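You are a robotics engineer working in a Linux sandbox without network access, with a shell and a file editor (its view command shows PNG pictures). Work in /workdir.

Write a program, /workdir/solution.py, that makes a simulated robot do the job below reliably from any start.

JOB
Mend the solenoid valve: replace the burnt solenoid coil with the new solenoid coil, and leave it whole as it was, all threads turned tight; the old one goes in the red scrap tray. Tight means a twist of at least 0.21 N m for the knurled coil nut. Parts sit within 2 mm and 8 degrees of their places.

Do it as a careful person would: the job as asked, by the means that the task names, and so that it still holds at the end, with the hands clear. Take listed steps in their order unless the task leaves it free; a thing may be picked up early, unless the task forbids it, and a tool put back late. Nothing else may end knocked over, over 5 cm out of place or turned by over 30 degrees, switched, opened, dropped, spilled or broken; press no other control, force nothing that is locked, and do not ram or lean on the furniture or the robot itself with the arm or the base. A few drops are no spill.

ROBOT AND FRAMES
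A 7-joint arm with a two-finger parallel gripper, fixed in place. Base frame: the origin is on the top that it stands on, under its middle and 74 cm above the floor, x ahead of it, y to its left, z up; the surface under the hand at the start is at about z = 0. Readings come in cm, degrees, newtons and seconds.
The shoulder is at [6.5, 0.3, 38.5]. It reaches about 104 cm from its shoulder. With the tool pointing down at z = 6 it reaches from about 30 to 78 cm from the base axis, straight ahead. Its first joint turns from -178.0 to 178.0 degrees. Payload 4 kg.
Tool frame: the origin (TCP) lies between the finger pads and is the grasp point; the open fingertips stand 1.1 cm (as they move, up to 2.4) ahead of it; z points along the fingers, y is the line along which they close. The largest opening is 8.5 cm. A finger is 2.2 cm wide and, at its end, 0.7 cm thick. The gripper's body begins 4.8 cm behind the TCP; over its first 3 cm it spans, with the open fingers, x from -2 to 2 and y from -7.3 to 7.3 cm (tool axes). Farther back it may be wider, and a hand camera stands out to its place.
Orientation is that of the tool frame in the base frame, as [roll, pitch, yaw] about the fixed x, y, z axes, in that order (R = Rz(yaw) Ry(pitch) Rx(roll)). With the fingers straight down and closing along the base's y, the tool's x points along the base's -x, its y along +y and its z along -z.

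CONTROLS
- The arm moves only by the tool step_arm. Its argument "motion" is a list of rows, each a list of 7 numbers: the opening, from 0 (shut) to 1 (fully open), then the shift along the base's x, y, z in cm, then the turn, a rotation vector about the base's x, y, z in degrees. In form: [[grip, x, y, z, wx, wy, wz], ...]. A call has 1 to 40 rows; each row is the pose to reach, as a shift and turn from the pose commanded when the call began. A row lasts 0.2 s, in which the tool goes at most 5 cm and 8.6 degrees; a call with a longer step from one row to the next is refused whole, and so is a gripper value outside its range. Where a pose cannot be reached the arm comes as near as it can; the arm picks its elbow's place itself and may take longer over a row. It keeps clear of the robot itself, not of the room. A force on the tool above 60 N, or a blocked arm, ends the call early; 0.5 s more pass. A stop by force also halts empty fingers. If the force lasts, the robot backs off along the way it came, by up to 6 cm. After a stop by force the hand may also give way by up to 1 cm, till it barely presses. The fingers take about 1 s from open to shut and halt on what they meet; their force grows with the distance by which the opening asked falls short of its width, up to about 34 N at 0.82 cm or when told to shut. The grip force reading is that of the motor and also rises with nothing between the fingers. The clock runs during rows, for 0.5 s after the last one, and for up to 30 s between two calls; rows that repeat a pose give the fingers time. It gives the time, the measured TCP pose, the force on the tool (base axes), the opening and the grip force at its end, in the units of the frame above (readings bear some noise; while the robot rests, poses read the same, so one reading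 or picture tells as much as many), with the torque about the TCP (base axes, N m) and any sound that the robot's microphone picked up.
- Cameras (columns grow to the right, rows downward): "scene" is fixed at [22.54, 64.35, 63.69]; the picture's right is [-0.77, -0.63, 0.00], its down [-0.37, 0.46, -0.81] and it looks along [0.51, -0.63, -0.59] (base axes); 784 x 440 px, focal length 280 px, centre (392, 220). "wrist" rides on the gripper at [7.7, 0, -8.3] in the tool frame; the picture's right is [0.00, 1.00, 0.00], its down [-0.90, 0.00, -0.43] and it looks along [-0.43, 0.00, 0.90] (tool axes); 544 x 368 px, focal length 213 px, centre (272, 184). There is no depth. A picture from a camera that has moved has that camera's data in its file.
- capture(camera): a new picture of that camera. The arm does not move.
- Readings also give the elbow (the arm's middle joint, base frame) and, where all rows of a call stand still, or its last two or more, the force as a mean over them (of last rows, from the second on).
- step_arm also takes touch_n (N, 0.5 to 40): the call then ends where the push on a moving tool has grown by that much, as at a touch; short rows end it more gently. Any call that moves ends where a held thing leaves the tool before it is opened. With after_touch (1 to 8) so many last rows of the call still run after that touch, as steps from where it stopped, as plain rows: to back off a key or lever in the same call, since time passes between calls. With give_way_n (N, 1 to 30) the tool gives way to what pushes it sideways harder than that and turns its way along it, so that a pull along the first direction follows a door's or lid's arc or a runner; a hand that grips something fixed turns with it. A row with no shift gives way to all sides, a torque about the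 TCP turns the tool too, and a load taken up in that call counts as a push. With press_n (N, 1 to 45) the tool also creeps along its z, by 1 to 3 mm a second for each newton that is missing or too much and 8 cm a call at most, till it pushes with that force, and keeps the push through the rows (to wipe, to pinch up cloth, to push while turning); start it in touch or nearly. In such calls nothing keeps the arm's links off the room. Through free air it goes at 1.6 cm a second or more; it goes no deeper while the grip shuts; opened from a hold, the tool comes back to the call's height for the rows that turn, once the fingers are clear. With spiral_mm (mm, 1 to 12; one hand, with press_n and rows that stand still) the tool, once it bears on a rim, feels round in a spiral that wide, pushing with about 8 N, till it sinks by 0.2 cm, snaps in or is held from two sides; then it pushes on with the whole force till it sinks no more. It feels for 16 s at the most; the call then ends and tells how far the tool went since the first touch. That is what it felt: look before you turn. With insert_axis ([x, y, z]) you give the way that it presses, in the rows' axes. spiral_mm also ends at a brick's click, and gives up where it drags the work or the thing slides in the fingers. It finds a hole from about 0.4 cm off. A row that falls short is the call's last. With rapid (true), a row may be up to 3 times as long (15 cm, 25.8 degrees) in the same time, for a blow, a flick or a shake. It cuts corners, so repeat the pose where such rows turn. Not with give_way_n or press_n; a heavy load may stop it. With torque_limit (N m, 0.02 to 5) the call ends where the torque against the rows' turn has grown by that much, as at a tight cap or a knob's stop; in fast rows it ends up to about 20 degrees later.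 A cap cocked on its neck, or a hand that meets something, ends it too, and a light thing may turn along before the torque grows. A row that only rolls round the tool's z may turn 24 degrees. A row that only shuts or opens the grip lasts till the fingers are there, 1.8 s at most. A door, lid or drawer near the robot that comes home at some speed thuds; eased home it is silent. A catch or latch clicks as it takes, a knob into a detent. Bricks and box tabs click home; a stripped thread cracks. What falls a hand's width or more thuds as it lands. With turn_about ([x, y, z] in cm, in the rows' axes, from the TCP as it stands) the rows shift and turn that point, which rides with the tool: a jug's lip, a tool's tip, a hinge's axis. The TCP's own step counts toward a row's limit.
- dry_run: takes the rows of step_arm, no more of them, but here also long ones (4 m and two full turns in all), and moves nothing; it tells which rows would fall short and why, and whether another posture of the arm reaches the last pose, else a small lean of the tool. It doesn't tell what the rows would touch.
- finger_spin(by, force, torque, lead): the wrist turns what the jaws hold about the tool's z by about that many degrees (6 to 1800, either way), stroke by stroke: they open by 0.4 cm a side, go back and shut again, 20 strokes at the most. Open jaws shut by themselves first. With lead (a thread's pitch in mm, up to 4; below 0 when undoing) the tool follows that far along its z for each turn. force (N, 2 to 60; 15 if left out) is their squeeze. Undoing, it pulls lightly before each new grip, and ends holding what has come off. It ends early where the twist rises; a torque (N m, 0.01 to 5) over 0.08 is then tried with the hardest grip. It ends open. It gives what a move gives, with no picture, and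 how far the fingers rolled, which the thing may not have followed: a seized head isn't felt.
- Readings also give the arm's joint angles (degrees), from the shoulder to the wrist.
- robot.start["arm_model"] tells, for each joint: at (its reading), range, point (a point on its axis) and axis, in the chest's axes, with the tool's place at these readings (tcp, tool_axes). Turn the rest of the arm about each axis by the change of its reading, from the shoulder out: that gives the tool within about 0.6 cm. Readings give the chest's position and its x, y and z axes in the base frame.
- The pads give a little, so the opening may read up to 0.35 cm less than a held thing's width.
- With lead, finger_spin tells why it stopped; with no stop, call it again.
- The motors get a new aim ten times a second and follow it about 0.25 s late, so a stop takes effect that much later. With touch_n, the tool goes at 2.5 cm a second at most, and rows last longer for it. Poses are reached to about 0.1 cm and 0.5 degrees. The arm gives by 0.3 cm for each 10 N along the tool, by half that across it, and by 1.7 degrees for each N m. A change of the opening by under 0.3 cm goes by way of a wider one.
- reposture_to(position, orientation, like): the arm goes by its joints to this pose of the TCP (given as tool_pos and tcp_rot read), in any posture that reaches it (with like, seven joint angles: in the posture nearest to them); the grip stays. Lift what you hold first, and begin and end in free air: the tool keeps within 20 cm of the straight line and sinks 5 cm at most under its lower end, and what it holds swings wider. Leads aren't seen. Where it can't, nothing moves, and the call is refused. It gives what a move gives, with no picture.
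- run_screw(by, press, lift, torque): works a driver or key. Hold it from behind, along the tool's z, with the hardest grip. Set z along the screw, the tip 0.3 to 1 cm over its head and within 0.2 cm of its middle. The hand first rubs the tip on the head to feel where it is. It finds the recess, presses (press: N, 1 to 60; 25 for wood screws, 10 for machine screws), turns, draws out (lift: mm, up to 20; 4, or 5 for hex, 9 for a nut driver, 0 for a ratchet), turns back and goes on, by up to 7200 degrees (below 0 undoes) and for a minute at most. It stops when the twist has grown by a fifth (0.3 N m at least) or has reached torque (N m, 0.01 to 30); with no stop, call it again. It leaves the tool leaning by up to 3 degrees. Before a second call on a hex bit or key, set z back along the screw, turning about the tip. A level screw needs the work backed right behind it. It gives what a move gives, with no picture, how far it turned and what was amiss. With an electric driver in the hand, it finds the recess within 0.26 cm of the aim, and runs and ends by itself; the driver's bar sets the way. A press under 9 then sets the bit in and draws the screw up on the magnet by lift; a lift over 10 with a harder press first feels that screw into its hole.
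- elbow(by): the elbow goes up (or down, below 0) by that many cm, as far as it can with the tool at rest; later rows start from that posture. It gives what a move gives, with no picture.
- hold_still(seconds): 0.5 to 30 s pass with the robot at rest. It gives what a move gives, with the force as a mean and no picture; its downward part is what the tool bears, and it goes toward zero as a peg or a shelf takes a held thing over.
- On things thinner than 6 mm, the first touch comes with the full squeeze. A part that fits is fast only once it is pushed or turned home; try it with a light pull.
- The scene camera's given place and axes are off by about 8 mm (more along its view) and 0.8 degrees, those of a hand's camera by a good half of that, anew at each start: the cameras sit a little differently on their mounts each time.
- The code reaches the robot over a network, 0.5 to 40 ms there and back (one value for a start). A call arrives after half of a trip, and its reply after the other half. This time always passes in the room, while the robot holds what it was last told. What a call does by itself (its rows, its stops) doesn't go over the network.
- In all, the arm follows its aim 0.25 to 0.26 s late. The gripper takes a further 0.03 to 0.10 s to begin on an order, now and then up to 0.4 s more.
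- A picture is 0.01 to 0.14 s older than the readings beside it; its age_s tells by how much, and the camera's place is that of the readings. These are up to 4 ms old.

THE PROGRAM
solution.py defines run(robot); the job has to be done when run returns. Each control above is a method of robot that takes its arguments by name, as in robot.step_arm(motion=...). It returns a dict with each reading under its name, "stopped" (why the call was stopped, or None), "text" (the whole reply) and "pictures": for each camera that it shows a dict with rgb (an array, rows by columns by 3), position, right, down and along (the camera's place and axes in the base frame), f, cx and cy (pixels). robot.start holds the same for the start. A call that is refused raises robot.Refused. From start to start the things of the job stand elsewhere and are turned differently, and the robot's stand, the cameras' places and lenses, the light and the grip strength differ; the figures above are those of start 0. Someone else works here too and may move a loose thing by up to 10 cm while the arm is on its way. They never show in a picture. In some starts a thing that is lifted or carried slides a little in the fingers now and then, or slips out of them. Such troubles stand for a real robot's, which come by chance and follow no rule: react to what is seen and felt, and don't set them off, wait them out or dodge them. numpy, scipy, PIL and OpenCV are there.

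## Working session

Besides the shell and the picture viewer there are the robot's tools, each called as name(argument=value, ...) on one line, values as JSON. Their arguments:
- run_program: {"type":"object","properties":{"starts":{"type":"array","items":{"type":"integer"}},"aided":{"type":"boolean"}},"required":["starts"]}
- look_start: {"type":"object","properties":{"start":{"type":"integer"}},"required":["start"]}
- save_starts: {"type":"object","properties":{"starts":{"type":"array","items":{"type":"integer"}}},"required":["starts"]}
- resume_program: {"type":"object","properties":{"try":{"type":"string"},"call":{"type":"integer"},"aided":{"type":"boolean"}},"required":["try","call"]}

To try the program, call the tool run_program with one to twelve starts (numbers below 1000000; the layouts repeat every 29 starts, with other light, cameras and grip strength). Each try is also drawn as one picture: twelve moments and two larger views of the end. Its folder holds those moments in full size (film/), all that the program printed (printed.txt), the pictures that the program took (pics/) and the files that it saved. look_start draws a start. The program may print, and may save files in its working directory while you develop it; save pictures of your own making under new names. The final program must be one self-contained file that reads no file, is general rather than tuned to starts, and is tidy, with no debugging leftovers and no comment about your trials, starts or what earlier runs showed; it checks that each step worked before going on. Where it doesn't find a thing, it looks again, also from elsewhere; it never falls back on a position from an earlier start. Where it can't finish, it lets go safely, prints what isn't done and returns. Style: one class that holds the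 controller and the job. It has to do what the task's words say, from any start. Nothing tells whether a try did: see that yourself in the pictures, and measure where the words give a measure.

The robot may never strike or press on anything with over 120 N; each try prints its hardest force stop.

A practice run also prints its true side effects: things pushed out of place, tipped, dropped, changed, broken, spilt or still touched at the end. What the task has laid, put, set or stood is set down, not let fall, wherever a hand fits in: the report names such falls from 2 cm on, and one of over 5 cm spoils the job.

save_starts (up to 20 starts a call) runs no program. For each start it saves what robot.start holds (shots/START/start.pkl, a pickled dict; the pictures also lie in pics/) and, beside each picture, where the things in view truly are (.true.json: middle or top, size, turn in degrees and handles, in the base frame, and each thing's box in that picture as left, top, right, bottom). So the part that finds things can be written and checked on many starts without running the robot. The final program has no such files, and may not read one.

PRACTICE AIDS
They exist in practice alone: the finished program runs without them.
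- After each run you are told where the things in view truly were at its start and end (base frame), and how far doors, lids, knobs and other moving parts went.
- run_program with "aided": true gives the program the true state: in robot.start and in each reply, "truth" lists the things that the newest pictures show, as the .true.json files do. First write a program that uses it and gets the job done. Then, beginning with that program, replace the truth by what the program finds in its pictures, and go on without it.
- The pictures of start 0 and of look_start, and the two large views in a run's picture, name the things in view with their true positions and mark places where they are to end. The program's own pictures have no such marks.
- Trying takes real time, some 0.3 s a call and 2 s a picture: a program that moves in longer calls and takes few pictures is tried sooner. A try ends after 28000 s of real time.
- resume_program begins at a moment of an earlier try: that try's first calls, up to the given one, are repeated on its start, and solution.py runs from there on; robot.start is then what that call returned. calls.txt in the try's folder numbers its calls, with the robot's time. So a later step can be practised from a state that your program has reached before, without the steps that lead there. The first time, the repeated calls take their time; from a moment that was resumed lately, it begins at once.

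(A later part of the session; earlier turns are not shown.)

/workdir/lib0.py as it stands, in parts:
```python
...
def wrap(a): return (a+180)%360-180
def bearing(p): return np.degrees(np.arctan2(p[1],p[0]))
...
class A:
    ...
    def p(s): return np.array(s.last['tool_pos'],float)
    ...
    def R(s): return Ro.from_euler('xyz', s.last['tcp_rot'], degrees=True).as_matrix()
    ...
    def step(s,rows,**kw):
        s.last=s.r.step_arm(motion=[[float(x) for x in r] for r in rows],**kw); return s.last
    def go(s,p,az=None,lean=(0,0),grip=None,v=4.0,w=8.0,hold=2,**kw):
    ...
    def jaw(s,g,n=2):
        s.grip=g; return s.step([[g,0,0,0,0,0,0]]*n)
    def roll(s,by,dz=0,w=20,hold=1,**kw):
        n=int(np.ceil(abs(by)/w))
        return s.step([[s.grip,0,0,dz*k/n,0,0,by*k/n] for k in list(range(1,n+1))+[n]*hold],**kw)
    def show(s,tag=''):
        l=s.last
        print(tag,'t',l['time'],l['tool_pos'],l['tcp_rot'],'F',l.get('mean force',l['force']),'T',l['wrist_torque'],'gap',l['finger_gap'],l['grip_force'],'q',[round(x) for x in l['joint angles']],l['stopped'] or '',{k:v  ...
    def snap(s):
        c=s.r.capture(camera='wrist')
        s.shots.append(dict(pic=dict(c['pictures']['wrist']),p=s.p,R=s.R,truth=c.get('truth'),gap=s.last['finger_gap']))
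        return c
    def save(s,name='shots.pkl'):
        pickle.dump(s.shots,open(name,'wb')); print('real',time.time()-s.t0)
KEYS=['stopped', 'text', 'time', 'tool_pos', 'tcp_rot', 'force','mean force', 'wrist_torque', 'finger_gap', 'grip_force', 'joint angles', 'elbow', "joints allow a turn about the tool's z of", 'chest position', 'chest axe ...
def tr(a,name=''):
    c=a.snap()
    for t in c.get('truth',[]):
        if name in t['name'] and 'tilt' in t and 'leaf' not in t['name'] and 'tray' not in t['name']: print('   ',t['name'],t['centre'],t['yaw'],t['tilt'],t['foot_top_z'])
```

View /workdir/v/a.png

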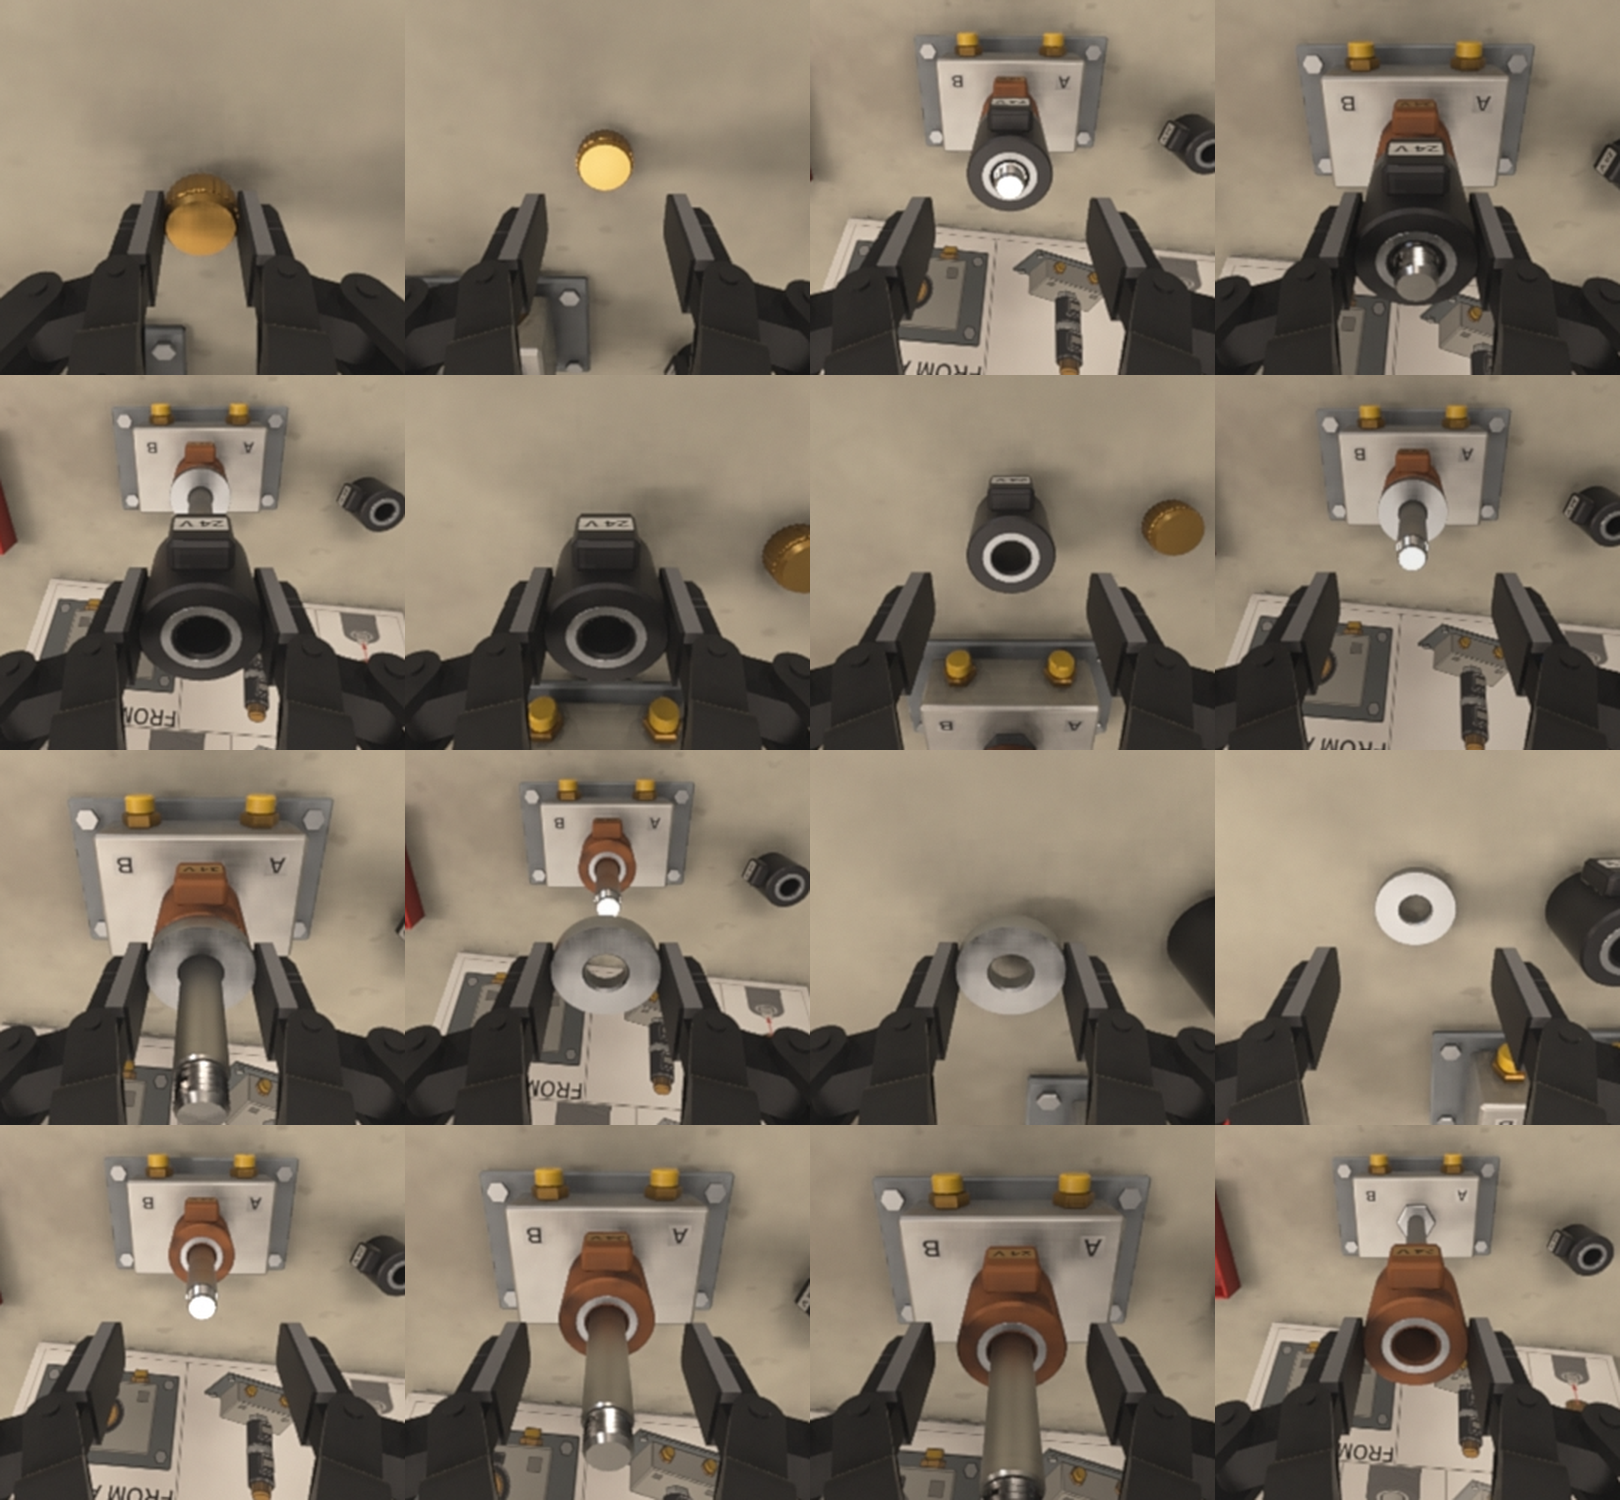

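```bash
cd /workdir; tail -3 runs/009_start4/calls.txt; sed -i "s/l\['stopped'\] or '',{k:v for k,v in l.items() if k not in KEYS} or '')/(l['stopped'] or '')[:60],{k:v for k,v in l.items() if k not in KEYS and not k.startswith('stopped')} or '')/" lib0.py; cat lib0.py > solution.py; cat >> solution.py <<'EOF'
def run(robot):
    a=A(robot); a.last=robot.hold_still(seconds=0.5)
    o=np.array([52.32,-15.56,0]); D=-135
    Rv=Ro.from_euler('z',-45,degrees=True).as_matrix()
    L=lambda x,y,z: o+Rv@[x,y,z]
    a.grip=0
    for dx,dy in ((0.1,0),(0.2,0),(0.3,0),(0,0.15),(0,0.25)):
        a.go(L(dx,dy,22.6),D); a.go(L(dx,dy,22.6),D); print(dx,dy,'off',Rv.T@(a.p-o))
        a.go(a.p+[0,0,-3],None,v=0.3,touch_n=5); a.show('  ins'); print('  off',Rv.T@(a.p-o))
        a.go(a.p+[0,0,22.8-a.p[2]],None,v=1)
    tr(a,'burnt')
    a.go(L(0.3,0.1,22.6),D); a.go(a.p+[0,0,-3],None,v=0.3,touch_n=3); a.show('  ins');
    a.step([[0,0,0,0,0,0,0]]*5,press_n=8,spiral_mm=5); print(a.last['text']); print('  off',Rv.T@(a.p-o))
    tr(a,'burnt')
    a.save()
EOF
```

```text
73 301.4 s step_arm
74 304.9 s step_arm
75 304.9 s capture
```

resume_program(try="009_start4", call=74, aided=true)

```text
start 4: the program ran to its end; ended at 346 s after 26 calls; force stops 0; side effects: wm burnt is still touched; picture: runs/010_start4/film.png
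truly, at the start (base frame, cm): solenoid coil middle [43.3, -1.5, 2.2], turned 29.0 degrees; coil spacer middle [52.3, -15.6, 10.3], turned -45.0 degrees; solenoid coil middle [52.0, -15.9, 12.8], turned -45.0 degrees; knurled coil nut middle [52.3, -15.6, 15.8], turned -45.0 degrees; burnt solenoid coil middle [52.0, -15.9, 7.7], turned -45.0 degrees; red scrap tray top [73.5, -32.5, 0.4], turned -45.0 degrees; scrap tray middle [73.5, -32.5, 1.5], turned -45.0 degrees
truly, at the end (base frame, cm): solenoid coil middle [43.3, -1.5, 2.2], turned 29.0 degrees; coil spacer middle [48.7, -32.1, 0.5], turned -45.0 degrees; solenoid coil middle [42.1, -25.8, 2.2], turned -45.0 degrees; knurled coil nut middle [36.0, -19.0, 0.9], turned -44.0 degrees; burnt solenoid coil middle [52.1, -15.9, 15.9], turned -45.0 degrees; red scrap tray top [73.5, -32.5, 0.4], turned -45.0 degrees; leaflet middle [68.5, 4.3, 13.3], turned -52.0 degrees; scrap tray middle [73.5, -32.5, 1.5], turned -45.0 degrees
0.1 0 off [ 0.042  0.014 22.55 ]
  ins t 310.7 [52.42, -15.46, 19.65] [-179.8, 0.0, -135.1] F [-0.42, -0.91, -1.83] T [-0.01, 0.03, 0.01] gap 4.21 37.9 q [-3, 39, 24, 96, -20, 50, -100]  
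  off [ 0.     0.141 19.65 ]
0.2 0 off [ 0.163  0.007 22.5  ]
  ins t 317.6 [52.38, -15.63, 19.57] [179.4, 0.0, -135.1] F [-1.85, 2.08, -1.83] T [0.11, 0.09, 0.03] gap 4.21 38.6 q [-4, 39, 24, 95, -20, 51, -99]  
  off [ 0.092 -0.007 19.57 ]
0.3 0 off [ 0.332 -0.064 22.57 ]
  ins t 323.6 [52.43, -15.69, 20.74] [179.5, 0.2, -135.1] F [-0.3, 1.7, -1.9] T [0.1, 0.07, -0.01] gap 4.21 39.2 q [-3, 38, 25, 94, -20, 52, -99] stopped in row 8: the force on the tool changed by as much a 
  off [ 0.17  -0.014 20.74 ]
0 0.15 off [ 0.021  0.12  22.59 ]
  ins t 330.3 [52.41, -15.41, 19.59] [-179.8, 0.2, -134.6] F [-0.02, -0.51, -2.19] T [-0.03, 0.0, -0.01] gap 4.21 38.0 q [-3, 39, 24, 96, -20, 50, -99]  
  off [-0.042  0.17  19.59 ]
0 0.25 off [ 0.099  0.339 22.63 ]
  ins t 337.0 [52.53, -15.39, 19.77] [179.7, -0.4, -135.1] F [0.6, -0.3, -3.1] T [-0.02, -0.04, -0.02] gap 4.21 39.0 q [-2, 39, 25, 95, -20, 51, -100] stopped in row 11: the force on the tool changed by as much  
  off [ 0.028  0.269 19.77 ]
    burnt solenoid coil [52.0, -15.8, 19.1] -45.0 5 [16.7, 21.4]
  ins t 341.3 [52.63, -15.72, 21.88] [-179.9, -0.3, -135.1] F [-0.6, 0.1, -1.7] T [0.03, -0.01, 0.01] gap 4.21 38.4 q [-2, 38, 26, 94, -19, 53, -100] stopped in row 5: the force on the tool changed by as much a 
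time: 345.9
tool_pos: [52.58, -15.53, 19.55]
tcp_rot: [178.6, 0.1, -135.1]
force: [-0.4, 0.5, -2.6]
mean force: [-1.34, 0.64, 2.46]
wrist_torque: [0.09, -0.07, 0.01]
finger_gap: 4.21
grip_force: 38.7
joint angles: [-3.5, 40.0, 24.9, 93.7, -20.8, 52.3, -98.5]
elbow: [33.19, -2.37, 70.36]
joints allow a turn about the tool's z of: [110.0, -340.0]
the tool went since the first touch: [-0.06, 0.2, -2.32]
chest position: [-0.01, 0.0, 38.48]
chest axes: [[1.0, 0.0, 0.0], [0.0, 1.0, 0.0], [0.0, 0.0, 1.0]]
stopped in row 5: it sank and bears again, or is held from two sides; the commanded pose is now the measured one
  off [ 0.163  0.205 19.55 ]
    burnt solenoid coil [52.1, -15.9, 15.9] -45.0 5 [13.5, 18.3]
real 32.67804718017578
```

```bash
cd /workdir; cat lib0.py > solution.py; cat >> solution.py <<'EOF'
def run(robot):
    a=A(robot); a.last=robot.hold_still(seconds=0.5)
    o=np.array([52.32,-15.56,0]); b=bearing(o)
    a.grip=0
    a.go(o+[0,0,21],b+110); a.go(o+[0,0,19.6],b+110); a.go(o+[0,0,19.6],b+110); a.show(); tr(a,'nut')
    a.go(a.p+[0,0,-2.2],None,v=0.2,touch_n=4); a.show('touch'); tr(a,'nut')
    for k in range(12):
        a.roll(-220,dz=-0.09,w=14,torque_limit=0.1); a.show('turn'); tr(a,'nut')
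        if a.last['stopped']: break
        if k<2:
            a.step([[0,0,0,0.1*j,0,0,0] for j in (1,2,3,4,4,4,4)]); a.show(' pull')
            a.step([[0,0,0,-0.4,0,0,0]]*2)
        a.jaw(0.47); a.roll(220,w=14); a.go(np.r_[o[:2],a.p[2]],b+110); a.jaw(0); a.show(' shut')
    for k in range(30):
        a.roll(-2,w=1,hold=2); a.show('  tight')
        if a.last['wrist_torque'][2]>0.45: break
    tr(a,'nut')
    a.jaw(0.5); a.go(a.p+[0,0,4]); tr(a)
    a.save()
EOF
```

```text
(no output)
```

resume_program(try="005_start4", call=20, aided=true)

```text
start 4: the program ran to its end; ended at 376 s after 87 calls; force stops 0; side effects: none; picture: runs/011_start4/film.png
truly, at the start (base frame, cm): solenoid coil middle [43.3, -1.5, 2.2], turned 29.0 degrees; coil spacer middle [52.3, -15.6, 10.3], turned -45.0 degrees; solenoid coil middle [52.0, -15.9, 12.8], turned -45.0 degrees; knurled coil nut middle [52.3, -15.6, 15.8], turned -45.0 degrees; burnt solenoid coil middle [52.0, -15.9, 7.7], turned -45.0 degrees; red scrap tray top [73.5, -32.5, 0.4], turned -45.0 degrees; scrap tray middle [73.5, -32.5, 1.5], turned -45.0 degrees
truly, at the end (base frame, cm): solenoid coil middle [43.3, -1.5, 2.2], turned 29.0 degrees; coil spacer middle [52.3, -15.6, 10.2], turned -46.0 degrees; solenoid coil middle [52.0, -15.9, 12.8], turned -47.0 degrees; knurled coil nut middle [52.3, -15.6, 15.8], turned -127.0 degrees; burnt solenoid coil middle [52.0, -15.9, 7.7], turned -46.0 degrees; red scrap tray top [73.5, -32.5, 0.4], turned -45.0 degrees; leaflet middle [68.5, 4.3, 13.3], turned -52.0 degrees; scrap tray middle [73.5, -32.5, 1.5], turned -45.0 degrees
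4, -15.59, 17.87] [-179.7, -0.2, -27.2] F [-0.22, 0.08, 0.09] T [-0.01, 0.01, 0.04] gap 2.9 40.2 q [-23, 40, -6, 96, 6, 45, -13]  
  tight t 357.6 [52.37, -15.58, 17.87] [-179.7, -0.4, -28.8] F [1.96, -0.97, -0.11] T [-0.03, 0.01, 0.07] gap 2.9 40.1 q [-23, 39, -6, 96, 5, 44, -14]  
  tight t 358.9 [52.36, -15.58, 17.87] [-179.7, -0.5, -30.8] F [2.52, -1.35, 0.39] T [-0.03, -0.04, 0.11] gap 2.9 39.4 q [-22, 39, -5, 96, 5, 44, -16]  
  tight t 360.2 [52.35, -15.57, 17.87] [-179.7, -0.6, -32.7] F [0.76, -0.49, 0.21] T [-0.01, -0.06, 0.13] gap 2.9 40.3 q [-22, 39, -5, 96, 4, 44, -17]  
  tight t 361.6 [52.35, -15.57, 17.87] [-179.7, -0.6, -34.7] F [0.14, -0.55, 0.16] T [0.07, -0.07, 0.03] gap 2.9 39.9 q [-22, 39, -4, 96, 4, 44, -19]  
  tight t 362.9 [52.35, -15.57, 17.87] [-179.6, -0.6, -36.7] F [0.22, -0.23, 0.04] T [-0.17, 0.05, 0.12] gap 2.9 39.6 q [-21, 39, -4, 96, 3, 44, -20]  
  tight t 364.2 [52.32, -15.56, 17.89] [-179.6, -0.6, -38.6] F [0.0, -0.45, 0.41] T [-0.01, -0.01, 0.24] gap 2.9 40.1 q [-21, 39, -3, 96, 3, 44, -22]  
  tight t 365.5 [52.32, -15.56, 17.89] [-179.6, -0.6, -40.6] F [0.03, -0.07, 0.16] T [0.12, -0.03, 0.09] gap 2.9 39.7 q [-20, 39, -2, 96, 2, 44, -24]  
  tight t 366.8 [52.32, -15.56, 17.88] [-179.6, -0.6, -42.8] F [-0.16, -0.2, 0.03] T [-0.09, 0.05, 0.13] gap 2.9 40.3 q [-20, 39, -2, 96, 2, 44, -25]  
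  tight t 368.1 [52.32, -15.56, 17.88] [-179.6, -0.6, -44.7] F [-0.15, -0.29, 0.05] T [0.13, -0.02, 0.12] gap 2.9 39.9 q [-20, 39, -1, 96, 1, 44, -27]  
  tight t 369.4 [52.32, -15.56, 17.88] [-179.7, -0.6, -46.8] F [-1.61, -1.93, -0.08] T [0.11, -0.18, 0.04] gap 2.88 40.0 q [-19, 39, -1, 96, 1, 44, -28]  
  tight t 370.8 [52.33, -15.57, 17.88] [-179.7, -0.1, -48.8] F [-1.21, -0.94, -0.05] T [-0.15, 0.18, 0.31] gap 2.88 40.0 q [-19, 39, 0, 96, 0, 45, -30]  
  tight t 372.1 [52.33, -15.57, 17.88] [-179.8, -0.1, -50.7] F [-0.23, -0.81, 0.27] T [-0.03, -0.04, 0.18] gap 2.88 39.8 q [-19, 39, 0, 96, 0, 45, -31]  
  tight t 373.4 [52.33, -15.57, 17.88] [-179.7, -0.1, -52.5] F [-0.32, -0.36, 0.5] T [-0.04, 0.01, 0.46] gap 2.88 39.1 q [-18, 39, 1, 96, -1, 45, -33]  
    knurled coil nut [52.3, -15.6, 15.8] -127.0 0 [15.0, 16.7]
    solenoid coil [43.3, -1.5, 2.2] 29.0 0 [0.0, 4.3]
    coil spacer [52.3, -15.6, 10.2] -46.0 0 [9.8, 10.7]
    solenoid coil [52.0, -15.9, 12.8] -47.0 0 [10.7, 15.0]
    knurled coil nut [52.3, -15.6, 15.8] -127.0 0 [15.0, 16.7]
    burnt solenoid coil [52.0, -15.9, 7.7] -46.0 0 [5.5, 9.8]
real 141.78765392303467
```

```bash
cd /workdir; cut -c1-200 runs/011_start4/printed.txt | head -34
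```

```text
 t 238.4 [52.34, -15.53, 19.63] [-179.8, 0.3, 93.2] F [-0.47, 0.15, -0.79] T [0.03, -0.01, -0.04] gap 3.0 40.1 q [-42, 44, -39, 94, 34, 54, 84]  
    knurled coil nut [52.3, -15.6, 17.7] -176.0 0 [16.8, 18.5]
touch t 240.3 [52.32, -15.53, 18.72] [-179.8, 0.3, 93.2] F [-0.6, 0.4, -0.2] T [-0.01, -0.01, -0.02] gap 3.0 39.9 q [-42, 45, -39, 94, 34, 53, 83] stopped in row 7: the force on the tool changed by as
    knurled coil nut [52.3, -15.6, 16.7] -176.0 0 [15.9, 17.6]
turn t 244.2 [52.33, -15.56, 18.63] [-179.8, -0.1, -126.9] F [-0.2, -3.0, 0.0] T [0.01, 0.02, 0.02] gap 3.0 39.7 q [-5, 39, 21, 96, -18, 48, -93]  
    knurled coil nut [52.3, -15.6, 16.6] -36.0 0 [15.8, 17.5]
 pull t 246.1 [52.33, -15.55, 18.63] [-179.8, -0.1, -126.8] F [3.12, -4.4, -8.41] T [0.01, 0.02, 0.0] gap 3.0 39.8 q [-5, 39, 21, 96, -18, 48, -93]  
 shut t 255.3 [52.32, -15.59, 18.6] [-180.0, 0.2, 93.6] F [0.28, -0.19, 0.4] T [0.0, -0.04, 0.02] gap 2.97 39.6 q [-42, 46, -39, 94, 35, 53, 83]  
turn t 259.2 [52.33, -15.52, 18.5] [-179.7, 0.3, -126.6] F [-0.9, -0.2, 0.5] T [0.0, -0.01, -0.01] gap 2.97 40.4 q [-6, 39, 19, 96, -17, 47, -93]  
    knurled coil nut [52.3, -15.6, 16.5] 103.0 0 [15.7, 17.4]
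 pull t 261.2 [52.33, -15.51, 18.5] [-179.6, 0.2, -126.5] F [3.37, -2.87, -5.77] T [0.0, -0.02, 0.05] gap 2.97 39.6 q [-6, 39, 19, 96, -17, 47, -93]  
 shut t 269.6 [52.34, -15.54, 18.48] [-179.8, 0.0, 93.3] F [-0.65, -0.04, -0.07] T [0.02, 0.01, -0.01] gap 2.96 39.4 q [-42, 46, -39, 94, 34, 53, 83]  
turn t 273.5 [52.29, -15.56, 18.36] [-179.8, 0.1, -126.9] F [-1.6, -1.9, -0.4] T [0.02, 0.01, -0.01] gap 2.94 40.0 q [-6, 39, 19, 96, -17, 47, -94]  
    knurled coil nut [52.3, -15.6, 16.4] -115.0 0 [15.6, 17.3]
 shut t 280.9 [52.31, -15.58, 18.46] [179.9, 0.0, 93.3] F [0.59, 0.13, 0.17] T [0.0, -0.01, 0.01] gap 3.03 39.6 q [-43, 46, -40, 94, 35, 53, 83]  
turn t 284.8 [52.31, -15.55, 18.38] [-179.8, 0.2, -126.8] F [1.7, -2.6, 0.3] T [0.02, 0.04, 0.03] gap 3.03 39.4 q [-7, 39, 19, 96, -17, 47, -94]  
    knurled coil nut [52.3, -15.6, 16.4] 25.0 0 [15.5, 17.2]
 shut t 292.3 [52.33, -15.56, 18.41] [-179.9, 0.0, 93.3] F [1.54, 0.08, 0.29] T [0.01, -0.02, 0.0] gap 2.95 39.7 q [-42, 46, -39, 94, 35, 53, 83]  
turn t 296.2 [52.32, -15.53, 18.31] [-179.6, 0.0, -127.0] F [-0.7, 0.2, 2.6] T [0.02, 0.05, 0.02] gap 2.95 39.6 q [-6, 40, 20, 96, -17, 47, -94]  
    knurled coil nut [52.3, -15.6, 16.3] 164.0 0 [15.4, 17.1]
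 shut t 303.7 [52.34, -15.49, 18.29] [-179.8, 0.0, 93.6] F [0.17, -0.07, 0.15] T [0.0, -0.01, -0.01] gap 2.95 40.3 q [-43, 46, -40, 94, 36, 53, 83]  
turn t 307.6 [52.32, -15.59, 18.2] [-179.8, 0.1, -126.6] F [-0.1, -1.2, 2.4] T [0.0, -0.03, -0.02] gap 2.89 39.9 q [-6, 40, 20, 96, -17, 47, -93]  
    knurled coil nut [52.3, -15.6, 16.2] -53.0 0 [15.3, 17.0]
 shut t 315.1 [52.33, -15.53, 18.19] [-179.8, -0.2, 93.4] F [0.52, -0.09, 0.21] T [-0.01, 0.01, -0.04] gap 2.99 40.2 q [-42, 46, -39, 94, 35, 53, 83]  
turn t 319.0 [52.32, -15.56, 18.11] [-179.7, 0.1, -126.6] F [-1.7, -2.3, 1.2] T [0.02, -0.01, -0.04] gap 2.99 39.7 q [-7, 40, 19, 96, -17, 46, -94]  
    knurled coil nut [52.3, -15.6, 16.1] 88.0 0 [15.2, 16.9]
 shut t 326.5 [52.33, -15.56, 18.1] [-180.0, 0.0, 93.3] F [-0.12, -0.07, -0.09] T [0.04, -0.01, -0.01] gap 2.96 39.5 q [-43, 46, -40, 95, 36, 53, 82]  
turn t 330.4 [52.31, -15.55, 18.02] [-179.9, 0.0, -126.9] F [-2.4, 1.4, 0.2] T [-0.02, 0.01, -0.01] gap 2.96 40.3 q [-6, 40, 20, 96, -18, 47, -93]  
    knurled coil nut [52.3, -15.6, 16.0] -133.0 0 [15.1, 16.8]
 shut t 337.9 [52.33, -15.66, 18.04] [-180.0, 0.0, 93.2] F [-0.1, 0.07, 0.17] T [0.02, -0.03, -0.04] gap 2.93 39.9 q [-42, 46, -40, 94, 35, 52, 83]  
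turn t 341.8 [52.36, -15.49, 17.94] [-179.8, 0.2, -126.7] F [-1.0, 4.2, 1.7] T [0.08, -0.12, 0.0] gap 2.93 39.6 q [-6, 40, 20, 96, -17, 46, -93]  
    knurled coil nut [52.3, -15.6, 15.9] 7.0 0 [15.0, 16.7]
 shut t 349.9 [52.34, -15.53, 17.92] [-179.5, -0.1, 93.4] F [-0.65, -0.06, 0.78] T [0.01, 0.04, 0.02] gap 3.0 39.7 q [-42, 46, -38, 94, 34, 53, 83]  
turn t 352.3 [52.3, -15.59, 17.89] [-179.7, -0.3, -21.4] F [-1.1, 0.2, 0.1] T [0.07, -0.04, -0.06] gap 2.95 40.0 q [-24, 40, -8, 96, 7, 45, -8] stopped in row 10: the torque grew by the amount asked; 
```

```bash
cd /workdir; grep -n -E ' 3(49|52)\.' runs/011_start4/calls.txt; sed -n 35,42p runs/011_start4/printed.txt | cut -c1-200; cat lib0.py > solution.py; cat >> solution.py <<'EOF'
def run(robot):
    a=A(robot); a.last=robot.hold_still(seconds=0.5)
    a.grip=0
    a.roll(-100,dz=-0.04,w=14); a.show()
    for k in range(22):
        a.roll(-5,w=2.5,hold=0); T=[a.last['wrist_torque'][2]]
        for j in range(4): a.last=robot.hold_still(seconds=0.5); T.append(a.last['wrist_torque'][2])
        c=robot.capture(camera='wrist')
        print(a.last['tcp_rot'][2],T,a.last['mean force'],a.last['finger_gap'],[(t['yaw']) for t in c['truth'] if t['name'][0] in 'kbcs' and t['centre'][2]>5],{k:v for k,v in a.last.items() if k not in KEYS})
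        if np.median(T)>1: break
    a.save()
EOF
```

```text
85:85 349.9 s step_arm
86:86 352.3 s step_arm
87:87 352.3 s capture
    knurled coil nut [52.3, -15.6, 15.9] -103.0 0 [15.0, 16.7]
  tight t 353.7 [52.3, -15.59, 17.89] [-179.7, -0.3, -22.9] F [-0.55, -0.17, -0.01] T [-0.06, -0.02, 0.05] gap 2.95 39.8 q [-24, 40, -8, 96, 7, 45, -10]  
  tight t 355.0 [52.33, -15.6, 17.89] [-179.7, -0.2, -24.9] F [-2.07, 0.82, 0.33] T [0.0, 0.05, 0.08] gap 2.95 39.9 q [-23, 40, -7, 96, 6, 45, -11]  
  tight t 356.3 [52.4, -15.59, 17.87] [-179.7, -0.2, -27.2] F [-0.22, 0.08, 0.09] T [-0.01, 0.01, 0.04] gap 2.9 40.2 q [-23, 40, -6, 96, 6, 45, -13]  
  tight t 357.6 [52.37, -15.58, 17.87] [-179.7, -0.4, -28.8] F [1.96, -0.97, -0.11] T [-0.03, 0.01, 0.07] gap 2.9 40.1 q [-23, 39, -6, 96, 5, 44, -14]  
  tight t 358.9 [52.36, -15.58, 17.87] [-179.7, -0.5, -30.8] F [2.52, -1.35, 0.39] T [-0.03, -0.04, 0.11] gap 2.9 39.4 q [-22, 39, -5, 96, 5, 44, -16]  
  tight t 360.2 [52.35, -15.57, 17.87] [-179.7, -0.6, -32.7] F [0.76, -0.49, 0.21] T [-0.01, -0.06, 0.13] gap 2.9 40.3 q [-22, 39, -5, 96, 4, 44, -17]  
  tight t 361.6 [52.35, -15.57, 17.87] [-179.7, -0.6, -34.7] F [0.14, -0.55, 0.16] T [0.07, -0.07, 0.03] gap 2.9 39.9 q [-22, 39, -4, 96, 4, 44, -19]  
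```

resume_program(try="011_start4", call=85, aided=true)

```text
start 4: the program ran to its end; ended at 463 s after 134 calls; force stops 0; side effects: wm nut is still touched; picture: runs/012_start4/film.png
truly, at the start (base frame, cm): solenoid coil middle [43.3, -1.5, 2.2], turned 29.0 degrees; coil spacer middle [52.3, -15.6, 10.3], turned -45.0 degrees; solenoid coil middle [52.0, -15.9, 12.8], turned -45.0 degrees; knurled coil nut middle [52.3, -15.6, 15.8], turned -45.0 degrees; burnt solenoid coil middle [52.0, -15.9, 7.7], turned -45.0 degrees; red scrap tray top [73.5, -32.5, 0.4], turned -45.0 degrees; scrap tray middle [73.5, -32.5, 1.5], turned -45.0 degrees
truly, at the end (base frame, cm): solenoid coil middle [43.3, -1.5, 2.2], turned 29.0 degrees; coil spacer middle [52.3, -15.6, 10.2], turned -48.0 degrees; solenoid coil middle [52.0, -15.9, 12.8], turned -49.0 degrees; knurled coil nut middle [52.3, -15.6, 15.8], turned -134.0 degrees; burnt solenoid coil middle [52.0, -15.9, 7.7], turned -46.0 degrees; red scrap tray top [73.5, -32.5, 0.4], turned -45.0 degrees; leaflet middle [68.5, 4.3, 13.3], turned -52.0 degrees; scrap tray middle [73.5, -32.5, 1.5], turned -45.0 degrees
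 t 353.5 [52.27, -15.53, 17.85] [180.0, 0.0, -6.3] F [0.8, -0.8, -2.3] T [0.0, -0.03, -0.03] gap 3.01 39.8 q [-28, 40, -14, 95, 12, 46, 2]  
-11.8 [-0.03, 0.0, -0.05, -0.05, 0.01] [-2.58, -1.38, -2.22] 3.01 [-45.0, -45.0, -98.0, -45.0] {}
-16.4 [-0.05, 0.08, 0.01, 0.01, 0.02] [-2.47, 0.79, 0.1] 3.01 [-45.0, -45.0, -102.0, -45.0] {}
-21.4 [0.13, 0.08, 0.03, 0.1, 0.05] [-0.03, -0.15, -0.08] 3.01 [-45.0, -45.0, -107.0, -45.0] {}
-26.6 [0.09, 0.03, 0.06, 0.05, 0.06] [-0.07, 0.04, -0.05] 3.01 [-45.0, -45.0, -112.0, -45.0] {}
-31.5 [0.16, 0.04, 0.11, 0.07, 0.13] [0.43, -0.25, 0.19] 2.99 [-45.0, -45.0, -114.0, -45.0] {}
-36.6 [0.08, 0.05, -0.08, -0.05, -0.11] [0.06, 0.31, -0.24] 2.92 [-45.0, -45.0, -114.0, -45.0] {}
-41.3 [0.2, 0.05, 0.02, 0.07, 0.13] [-1.9, 1.66, 0.19] 2.92 [-45.0, -46.0, -118.0, -45.0] {}
-46.6 [0.3, 0.19, 0.22, 0.06, -0.06] [-2.22, 1.72, -0.67] 2.88 [-46.0, -46.0, -122.0, -45.0] {}
-51.3 [0.3, 0.29, 0.12, -0.12, 0.0] [0.72, -0.37, -0.08] 2.88 [-46.0, -46.0, -126.0, -45.0] {}
-56.5 [0.55, 0.15, 0.13, 0.23, 0.29] [0.04, -0.6, -1.06] 2.95 [-46.0, -47.0, -130.0, -46.0] {}
-61.1 [0.51, 0.25, 0.32, 0.29, 0.25] [0.38, 0.43, -0.11] 2.91 [-47.0, -48.0, -132.0, -46.0] {}
-66.3 [0.42, 0.13, 0.09, -0.06, 0.02] [-2.47, 2.11, 0.0] 2.94 [-47.0, -48.0, -132.0, -46.0] {}
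-71.7 [0.31, 0.27, 0.24, 0.07, -0.08] [-2.99, -1.45, 0.45] 2.97 [-47.0, -48.0, -133.0, -46.0] {}
-76.6 [0.27, -0.09, -0.04, -0.19, -0.11] [-2.78, 1.76, -1.3] 2.97 [-47.0, -48.0, -133.0, -46.0] {}
-81.6 [0.1, 0.1, -0.12, 0.04, -0.02] [-2.81, 1.94, 0.35] 2.97 [-47.0, -48.0, -133.0, -46.0] {}
-86.7 [0.15, -0.07, -0.1, 0.02, -0.2] [-3.13, 1.15, 0.35] 2.9 [-47.0, -48.0, -133.0, -46.0] {}
-91.3 [0.49, 0.37, 0.24, 0.24, 0.18] [-2.51, -1.6, 0.8] 2.9 [-47.0, -49.0, -133.0, -46.0] {}
-96.4 [0.49, 0.28, 0.18, 0.13, 0.17] [-0.54, -2.74, 0.45] 2.96 [-48.0, -49.0, -134.0, -46.0] {}
-101.7 [0.42, 0.17, 0.21, 0.16, 0.11] [-1.92, -2.29, 0.56] 3.01 [-48.0, -49.0, -134.0, -46.0] {}
-106.7 [0.3, 0.11, 0.1, 0.07, 0.05] [-1.89, -2.2, 0.81] 3.01 [-48.0, -49.0, -135.0, -46.0] {}
-111.8 [0.19, 0.13, 0.04, -0.03, -0.03] [-2.37, -2.3, 0.86] 2.98 [-48.0, -49.0, -135.0, -46.0] {}
-117.0 [0.02, -0.06, -0.19, -0.1, -0.2] [-2.02, -1.86, 0.43] 2.89 [-48.0, -49.0, -134.0, -46.0] {}
real 204.08607292175293
```

```bash
cd /workdir; cut -c1-200 runs/012_start4/printed.txt | head -8
```

```text
 t 353.5 [52.27, -15.53, 17.85] [180.0, 0.0, -6.3] F [0.8, -0.8, -2.3] T [0.0, -0.03, -0.03] gap 3.01 39.8 q [-28, 40, -14, 95, 12, 46, 2]  
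-11.8 [-0.03, 0.0, -0.05, -0.05, 0.01] [-2.58, -1.38, -2.22] 3.01 [-45.0, -45.0, -98.0, -45.0] {}
-16.4 [-0.05, 0.08, 0.01, 0.01, 0.02] [-2.47, 0.79, 0.1] 3.01 [-45.0, -45.0, -102.0, -45.0] {}
-21.4 [0.13, 0.08, 0.03, 0.1, 0.05] [-0.03, -0.15, -0.08] 3.01 [-45.0, -45.0, -107.0, -45.0] {}
-26.6 [0.09, 0.03, 0.06, 0.05, 0.06] [-0.07, 0.04, -0.05] 3.01 [-45.0, -45.0, -112.0, -45.0] {}
-31.5 [0.16, 0.04, 0.11, 0.07, 0.13] [0.43, -0.25, 0.19] 2.99 [-45.0, -45.0, -114.0, -45.0] {}
-36.6 [0.08, 0.05, -0.08, -0.05, -0.11] [0.06, 0.31, -0.24] 2.92 [-45.0, -45.0, -114.0, -45.0] {}
-41.3 [0.2, 0.05, 0.02, 0.07, 0.13] [-1.9, 1.66, 0.19] 2.92 [-45.0, -46.0, -118.0, -45.0] {}
```

```bash
cd /workdir; cat lib0.py > solution.py; cat >> solution.py <<'EOF'
def run(robot):
    a=A(robot); a.last=robot.hold_still(seconds=0.5)
    a.grip=0
    def st():
        c=robot.capture(camera='wrist'); print('    ',[(t['yaw']) for t in c['truth'] if t['name'][0] in 'kbcs' and t['centre'][2]>5])
    for tq in (0.21,0.25,0.3,0.35,0.45):
        a.last=robot.finger_spin(by=360,force=15,lead=1.5,torque=tq); a.show(tq); print(a.last['stopped']); st()
    a.save()
EOF
```

```text
(no output)
```

resume_program(try="011_start4", call=85, aided=true)

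```text
start 4: the program ran to its end; ended at 413 s after 11 calls; force stops 0; side effects: none; picture: runs/013_start4/film.png
truly, at the start (base frame, cm): solenoid coil middle [43.3, -1.5, 2.2], turned 29.0 degrees; coil spacer middle [52.3, -15.6, 10.3], turned -45.0 degrees; solenoid coil middle [52.0, -15.9, 12.8], turned -45.0 degrees; knurled coil nut middle [52.3, -15.6, 15.8], turned -45.0 degrees; burnt solenoid coil middle [52.0, -15.9, 7.7], turned -45.0 degrees; red scrap tray top [73.5, -32.5, 0.4], turned -45.0 degrees; scrap tray middle [73.5, -32.5, 1.5], turned -45.0 degrees
truly, at the end (base frame, cm): solenoid coil middle [43.3, -1.5, 2.2], turned 29.0 degrees; coil spacer middle [52.3, -15.6, 10.2], turned -45.0 degrees; solenoid coil middle [52.0, -15.9, 12.8], turned -45.0 degrees; knurled coil nut middle [52.3, -15.6, 15.8], turned -131.0 degrees; burnt solenoid coil middle [52.0, -15.9, 7.7], turned -45.0 degrees; red scrap tray top [73.5, -32.5, 0.4], turned -45.0 degrees; leaflet middle [68.5, 4.3, 13.3], turned -52.0 degrees; scrap tray middle [73.5, -32.5, 1.5], turned -45.0 degrees
0.21 t 366.2 [52.37, -15.52, 17.88] [-179.9, 0.1, 24.6] F [-0.13, -0.11, -0.05] T [0.0, -0.01, -0.03] gap 4.4 0.1 q [-31, 41, -20, 95, 18, 47, 28] the twist at the wrist rose to the torque asked for {'fingers rolled': 129.0, 'strokes': 3}
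the twist at the wrist rose to the torque asked for
     [-45.0, -45.0, -111.0, -45.0]
0.25 t 378.2 [52.39, -15.53, 17.87] [-179.8, 0.1, 15.1] F [-0.08, 0.19, 0.06] T [0.03, -0.01, -0.02] gap 4.4 0.0 q [-29, 41, -17, 95, 15, 46, 21] the twist at the wrist rose to the torque asked for {'fingers rolled': 1.0, 'strokes': 2}
the twist at the wrist rose to the torque asked for
     [-45.0, -45.0, -120.0, -45.0]
0.3 t 390.0 [52.41, -15.52, 17.87] [-179.9, 0.0, 11.9] F [-0.08, 0.09, 0.05] T [0.01, 0.01, 0.01] gap 4.4 0.1 q [-29, 41, -16, 95, 14, 46, 19] the twist at the wrist rose to the torque asked for {'fingers rolled': 1.0, 'strokes': 2}
the twist at the wrist rose to the torque asked for
     [-45.0, -45.0, -124.0, -45.0]
0.35 t 401.8 [52.39, -15.54, 17.86] [-179.9, 0.1, 8.9] F [0.09, 0.24, -0.06] T [0.04, 0.02, 0.0] gap 4.4 0.1 q [-28, 41, -15, 95, 13, 46, 17] the twist at the wrist rose to the torque asked for {'fingers rolled': 1.0, 'strokes': 2}
the twist at the wrist rose to the torque asked for
     [-45.0, -45.0, -127.0, -45.0]
0.45 t 413.5 [52.39, -15.54, 17.85] [-179.9, 0.1, 1.6] F [-0.25, -0.03, -0.03] T [-0.03, 0.0, -0.03] gap 4.4 0.1 q [-26, 40, -12, 95, 11, 46, 11] the twist at the wrist rose to the torque asked for {'fingers rolled': 1.0, 'strokes': 2}
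the twist at the wrist rose to the torque asked for
     [-45.0, -45.0, -131.0, -45.0]
real 91.88469314575195
```

```bash
cd /workdir; cat lib0.py > solution.py; cat >> solution.py <<'EOF'
def run(robot):
    a=A(robot); a.last=robot.hold_still(seconds=0.5)
    a.grip=0
    def st():
        c=robot.capture(camera='wrist'); print('    ',[(t['yaw']) for t in c['truth'] if t['name'][0] in 'kbcs' and t['centre'][2]>5])
    a.roll(-200,dz=-0.08,w=14,torque_limit=0.1); a.show(); st()
    for tq in (0.15,0.21,0.25,0.3,0.35,0.4,0.45):
        a.jaw(0.45); a.roll(20,w=10); a.jaw(0); y=a.az; a.show('   shut')
        a.roll(-45,w=1.5,torque_limit=tq); a.show(tq); print(wrap(a.az-y)); st()
    a.save()
EOF
```

```text
(no output)
```

resume_program(try="011_start4", call=85, aided=true)

```text
start 4: the program ran to its end; ended at 402 s after 38 calls; force stops 0; side effects: wm nut is still touched; picture: runs/014_start4/film.png
truly, at the start (base frame, cm): solenoid coil middle [43.3, -1.5, 2.2], turned 29.0 degrees; coil spacer middle [52.3, -15.6, 10.3], turned -45.0 degrees; solenoid coil middle [52.0, -15.9, 12.8], turned -45.0 degrees; knurled coil nut middle [52.3, -15.6, 15.8], turned -45.0 degrees; burnt solenoid coil middle [52.0, -15.9, 7.7], turned -45.0 degrees; red scrap tray top [73.5, -32.5, 0.4], turned -45.0 degrees; scrap tray middle [73.5, -32.5, 1.5], turned -45.0 degrees
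truly, at the end (base frame, cm): solenoid coil middle [43.3, -1.5, 2.2], turned 29.0 degrees; coil spacer middle [52.3, -15.6, 10.2], turned -47.0 degrees; solenoid coil middle [52.0, -15.9, 12.8], turned -48.0 degrees; knurled coil nut middle [52.3, -15.6, 15.8], turned -128.0 degrees; burnt solenoid coil middle [52.0, -15.9, 7.7], turned -46.0 degrees; red scrap tray top [73.5, -32.5, 0.4], turned -45.0 degrees; leaflet middle [68.5, 4.3, 13.3], turned -52.0 degrees; scrap tray middle [73.5, -32.5, 1.5], turned -45.0 degrees
5.0, -111.0, -45.0]
   shut t 363.6 [52.26, -15.56, 17.81] [179.8, 0.0, 10.0] F [-0.21, 0.26, 0.27] T [0.0, 0.0, 0.02] gap 3.0 39.7 q [-29, 41, -17, 96, 16, 46, 15]  
0.21 t 364.6 [52.26, -15.56, 17.81] [179.8, 0.0, 8.1] F [0.7, 0.9, -0.1] T [-0.22, -0.01, 0.02] gap 3.0 39.7 q [-29, 41, -16, 96, 15, 46, 14] stopped in row 3: the torque grew by the amount asked; the c 
-1.9000000000000057
     [-45.0, -45.0, -113.0, -45.0]
   shut t 368.2 [52.27, -15.58, 17.91] [179.8, -0.1, 28.5] F [-0.45, -0.07, -0.08] T [-0.03, 0.02, 0.01] gap 2.95 39.2 q [-32, 42, -22, 95, 20, 47, 30]  
0.25 t 371.2 [52.31, -15.55, 17.9] [179.8, -0.1, 19.2] F [-0.5, -0.7, 0.6] T [-0.08, 0.06, 0.03] gap 2.88 39.8 q [-31, 41, -19, 95, 18, 46, 23] stopped in row 7: the torque grew by the amount asked; the c 
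-9.300000000000011
     [-45.0, -46.0, -116.0, -45.0]
   shut t 374.8 [52.32, -15.55, 17.94] [179.7, -0.1, 39.5] F [0.17, -0.41, -0.09] T [0.01, -0.03, 0.03] gap 2.97 39.5 q [-34, 42, -24, 95, 22, 47, 39]  
0.3 t 377.7 [52.32, -15.55, 17.94] [179.7, 0.0, 32.5] F [0.2, 0.0, 1.2] T [0.12, 0.05, -0.13] gap 2.97 40.2 q [-33, 42, -22, 95, 20, 47, 34] stopped in row 6: the torque grew by the amount asked; the c 
-6.999738199947615
     [-46.0, -46.0, -123.0, -45.0]
   shut t 381.2 [52.28, -15.6, 17.89] [179.6, 0.0, 52.6] F [-0.16, -0.13, 0.28] T [0.09, 0.17, -0.07] gap 3.0 39.8 q [-36, 43, -28, 95, 25, 48, 50]  
0.35 t 384.0 [52.32, -15.55, 17.92] [179.7, 0.2, 42.2] F [-0.8, -0.8, 0.3] T [0.06, 0.03, -0.16] gap 2.86 40.1 q [-34, 42, -25, 95, 23, 48, 42] stopped in row 8: the torque grew by the amount asked; the c 
-10.399476399496507
     [-46.0, -46.0, -123.0, -45.0]
   shut t 387.6 [52.29, -15.57, 17.94] [179.6, 0.1, 62.2] F [-0.16, 0.01, 0.42] T [0.08, 0.08, 0.1] gap 2.94 39.4 q [-37, 43, -30, 95, 27, 48, 58]  
0.4 t 393.0 [52.33, -15.54, 17.95] [179.7, 0.0, 37.2] F [-0.1, -0.3, 1.3] T [0.02, 0.03, 0.2] gap 2.92 40.0 q [-33, 42, -23, 95, 21, 47, 38] stopped in row 18: the torque grew by the amount asked; the  
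-25.00034906735675
     [-46.0, -47.0, -127.0, -46.0]
   shut t 396.6 [52.33, -15.51, 17.94] [179.6, 0.1, 57.3] F [-0.05, 0.34, 0.21] T [0.03, -0.02, -0.1] gap 2.99 39.5 q [-36, 43, -28, 95, 26, 48, 54]  
0.45 t 401.9 [52.38, -15.5, 17.94] [179.7, 0.0, 35.4] F [-0.3, -1.0, 1.0] T [0.15, 0.14, 0.13] gap 2.91 39.3 q [-32, 42, -22, 95, 20, 47, 37] stopped in row 16: the torque grew by the amount asked; the  
-21.900349067356757
     [-47.0, -48.0, -128.0, -46.0]
real 71.53310775756836
```

```bash
cd /workdir; cat lib0.py > solution.py; cat >> solution.py <<'EOF'
def u(a): return np.array([np.cos(np.radians(a)),np.sin(np.radians(a)),0])
Z=np.array([0,0,1.])
def run(robot):
    a=A(robot)
    try: job(a,robot)
    finally: a.save()
def job(a,robot):
    def things(tag):
        c=a.snap(); a.shots[-1]['tag']=tag; return c['truth']
    def axis(t):
        c=np.array(t['centre']); 
        if 'solenoid' in t['name']: c=c+0.5*u(t['yaw']+90)
        return c
    def near(name,p,tag):
        T=[t for t in things(tag) if t['name']==name]
        if not T: raise RuntimeError('not seen '+name)
        return min(T,key=lambda t:np.linalg.norm(axis(t)-p))
    def hand(name,tag):
        t=near(name,a.p,tag); print('    hand',tag,name,a.R.T@(axis(t)-a.p),'yaw',round(wrap(t['yaw']-90-a.az)),'tilt',t['tilt'],'gap',a.last['finger_gap'],(a.last['stopped'] or '')[:50],'t',a.last['time'])
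        if a.last['finger_gap']<1: 
            a.last=robot.hold_still(seconds=2); a.show('LOST'); a.jaw(1); tr(a); a.go(np.r_[a.p[:2],30]); tr(a); raise RuntimeError('lost')
        return t
    T=robot.start['truth']
    nut=[t for t in T if 'nut' in t['name']][0]; o=np.array(nut['centre'])*[1,1,0]; lug=nut['yaw']-90; b=bearing(o)
    new=[t for t in T if t['name']=='solenoid coil' and t['centre'][2]<4][0]
    a.go(np.r_[a.p[:2],42]); things('start42')
    b0=bearing(a.p)
    a.last=robot.reposture_to(position=list(map(float,48*u(b0)+42*Z)),orientation=[180,0,float(wrap(b0+90))],like=[b0,20,0,80,0,80,90]); a.show('rep'); things('survey')
    a.go(a.p,b0-90); things('survey')
    a.go(o+34*Z,lug); tray=[t for t in things('over') if t['name']=='red scrap tray']
    tray=np.array((tray or [t for t in T if t['name']=='red scrap tray'])[0]['top'])*[1,1,0]
    s=np.sign(wrap(lug-b))
    for az,z,back in ((lug,24,7.7),(lug,20.5,0),(b,21,3),(b-s*110,20.5,0),(b-s*110,27,4)):
        a.go(o+z*Z-back*u(az),az); things('calib')
    a.go(o+21*Z,b-110,grip=0.5); a.go(o+17.65*Z,b-110,v=1.5); a.go(o+17.65*Z,b-110)
    for k in range(14):
        a.jaw(0); a.roll(220,dz=0.09,w=14)
        if k>=7:
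            z=a.p[2]; a.step([[0,0,0,0.2*j,0,0,0] for j in (1,2,3,3,3,3)]); a.show(' pull')
            if a.p[2]-z>0.35: break
            a.step([[0,0,0,-0.6,0,0,0]]*2)
        a.jaw(0.47); a.roll(-220,w=14); a.go(o+(17.65+0.092*(k+1))*Z,b-110)
    N,C,S,B='knurled coil nut','solenoid coil','coil spacer','burnt solenoid coil'
    hand(N,'off'); a.go(o+22*Z,v=1.5); a.go(o+22*Z,lug); hand(N,'up')
    spots=[o+x*u(lug+90)+y*u(lug) for x in (0,-9,9,-18,18) for y in (14,22)]
    spots=[p for p in spots if 43<np.linalg.norm(p)<73 and np.linalg.norm((p-axis(new))[:2])>9]
    spots.sort(key=lambda p:np.linalg.norm(p-o))
    def park(name,p,z,g):
        a.go(p+a.p[2]*Z,lug); hand(name,'carry'); a.go(p+(z+1.2)*Z,lug); hand(name,'low')
        a.go(p+(z-0.8)*Z,lug,v=0.3,touch_n=3); a.show('set'); a.jaw(g); a.go(p+(z+6)*Z,lug); things('parked'); a.go(p+22*Z,lug)
    def take(name,z,top):
        a.go(o+20*Z,lug,grip=0.7); things('stem'); a.go(o+z*Z,lug,v=2); a.go(o+z*Z,lug); a.jaw(0); hand(name,'grip')
        a.go(o+top*Z,lug,v=1.5); hand(name,'up')
    park(N,spots[0],2.6,0.55)
    take(C,14.5,22); park(C,spots[1],3.8,0.7)
    take(S,12.2,21); park(S,spots[2],2.35,0.7)
    take(B,11.4,23.5)
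    r=np.linalg.norm(tray); bt=bearing(tray); p=tray*(r-1.5)/r; L=np.degrees(np.arcsin(max(0,r-1.5-75)/31)); lean=L*u(bt-90)[:2]
    az=bt if L>0 else lug
    a.go(p+18*Z,az,lean); hand(B,'carry'); a.go(p+8*Z,az,lean); hand(B,'low'); a.go(p+5*Z,az,lean,v=0.3,touch_n=3); a.show('set'); a.jaw(0.7); a.go(p+12*Z,az,lean); things('tray'); a.go(p+23*Z,az,lean)
    def fetch(name,p,z,g):
        a.go(o+24*Z,lug,grip=g); t=near(name,p,'over')
        p=axis(t)*[1,1,0]; az=lug
        if name==C:
            c=[t['yaw']-90+d for d in (0,180,30,-30,150,210,90,-90)]
            c=[x for x in c if abs(wrap(x-bearing(p)))<140 and abs(wrap(x-t['yaw']+90+lug-b))<360 and abs(wrap(lug+x-t['yaw']+90-b))<150 and np.linalg.norm(p+9*u(x)-o)>9 and (p+9*u(x)-o)@u(lug)>-11]
            az=c[0]
        a.go(p+24*Z,az); t=near(name,p,'above'); p=axis(t)*[1,1,0]
        a.go(p+(z+5)*Z,az); t=near(name,p,'close'); p=axis(t)*[1,1,0]
        a.go(p+z*Z,az,v=2); a.go(p+z*Z,az); a.jaw(0); hand(name,'grip'); a.go(p+24*Z,az); hand(name,'up')
        return lug+(az-t['yaw']+90 if name==C else 0)
    def put(name,az,z0,z1):
        a.go(o+24*Z,az); hand(name,'carry'); a.go(o+z0*Z,az); t=hand(name,'over')
        d=(o-axis(t))*[1,1,0]; a.go(a.p+d,az)
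        a.go(a.p*[1,1,0]+(z0-2)*Z,az,v=0.3,touch_n=6); a.show('enter'); a.go(a.p*[1,1,0]+z1*Z,az,v=0.5,touch_n=6); a.show('seat'); hand(name,'seat')
        a.jaw(0.7); a.go(o+20*Z,az); a.go(o+20*Z,lug); things('placed')
    az=fetch(C,axis(new),5.6,0.75); put(C,az,22,11.3)
    az=fetch(S,spots[2],2.4,0.75); put(S,az,19,11.8)
    az=fetch(C,spots[1],3.8,0.75); put(C,az,20.3,14)
    fetch(N,spots[0],2.6,0.6); a.go(o+22*Z,b+110); a.go(o+19.4*Z,b+110); t=hand(N,'over'); a.go(a.p+(o-axis(t))*[1,1,0],b+110)
    a.go(a.p+[0,0,-1.8],None,v=0.2,touch_n=4); a.show('touch')
    for k in range(14):
        a.roll(-220,dz=-0.09,w=14,torque_limit=0.15); a.show('turn')
        if a.last['stopped']: break
        a.jaw(0.47); a.roll(220,w=14); a.go(np.r_[o[:2],a.p[2]],b+110); a.jaw(0)
    for tq in (0.42,0.3):
        a.last=robot.finger_spin(by=90,force=30,lead=1.5,torque=tq); a.show(tq); tr(a,'nut')
    a.go(o+22*Z); a.go(o+26*Z,lug); things('end')
EOF
```

```text
(no output)
```

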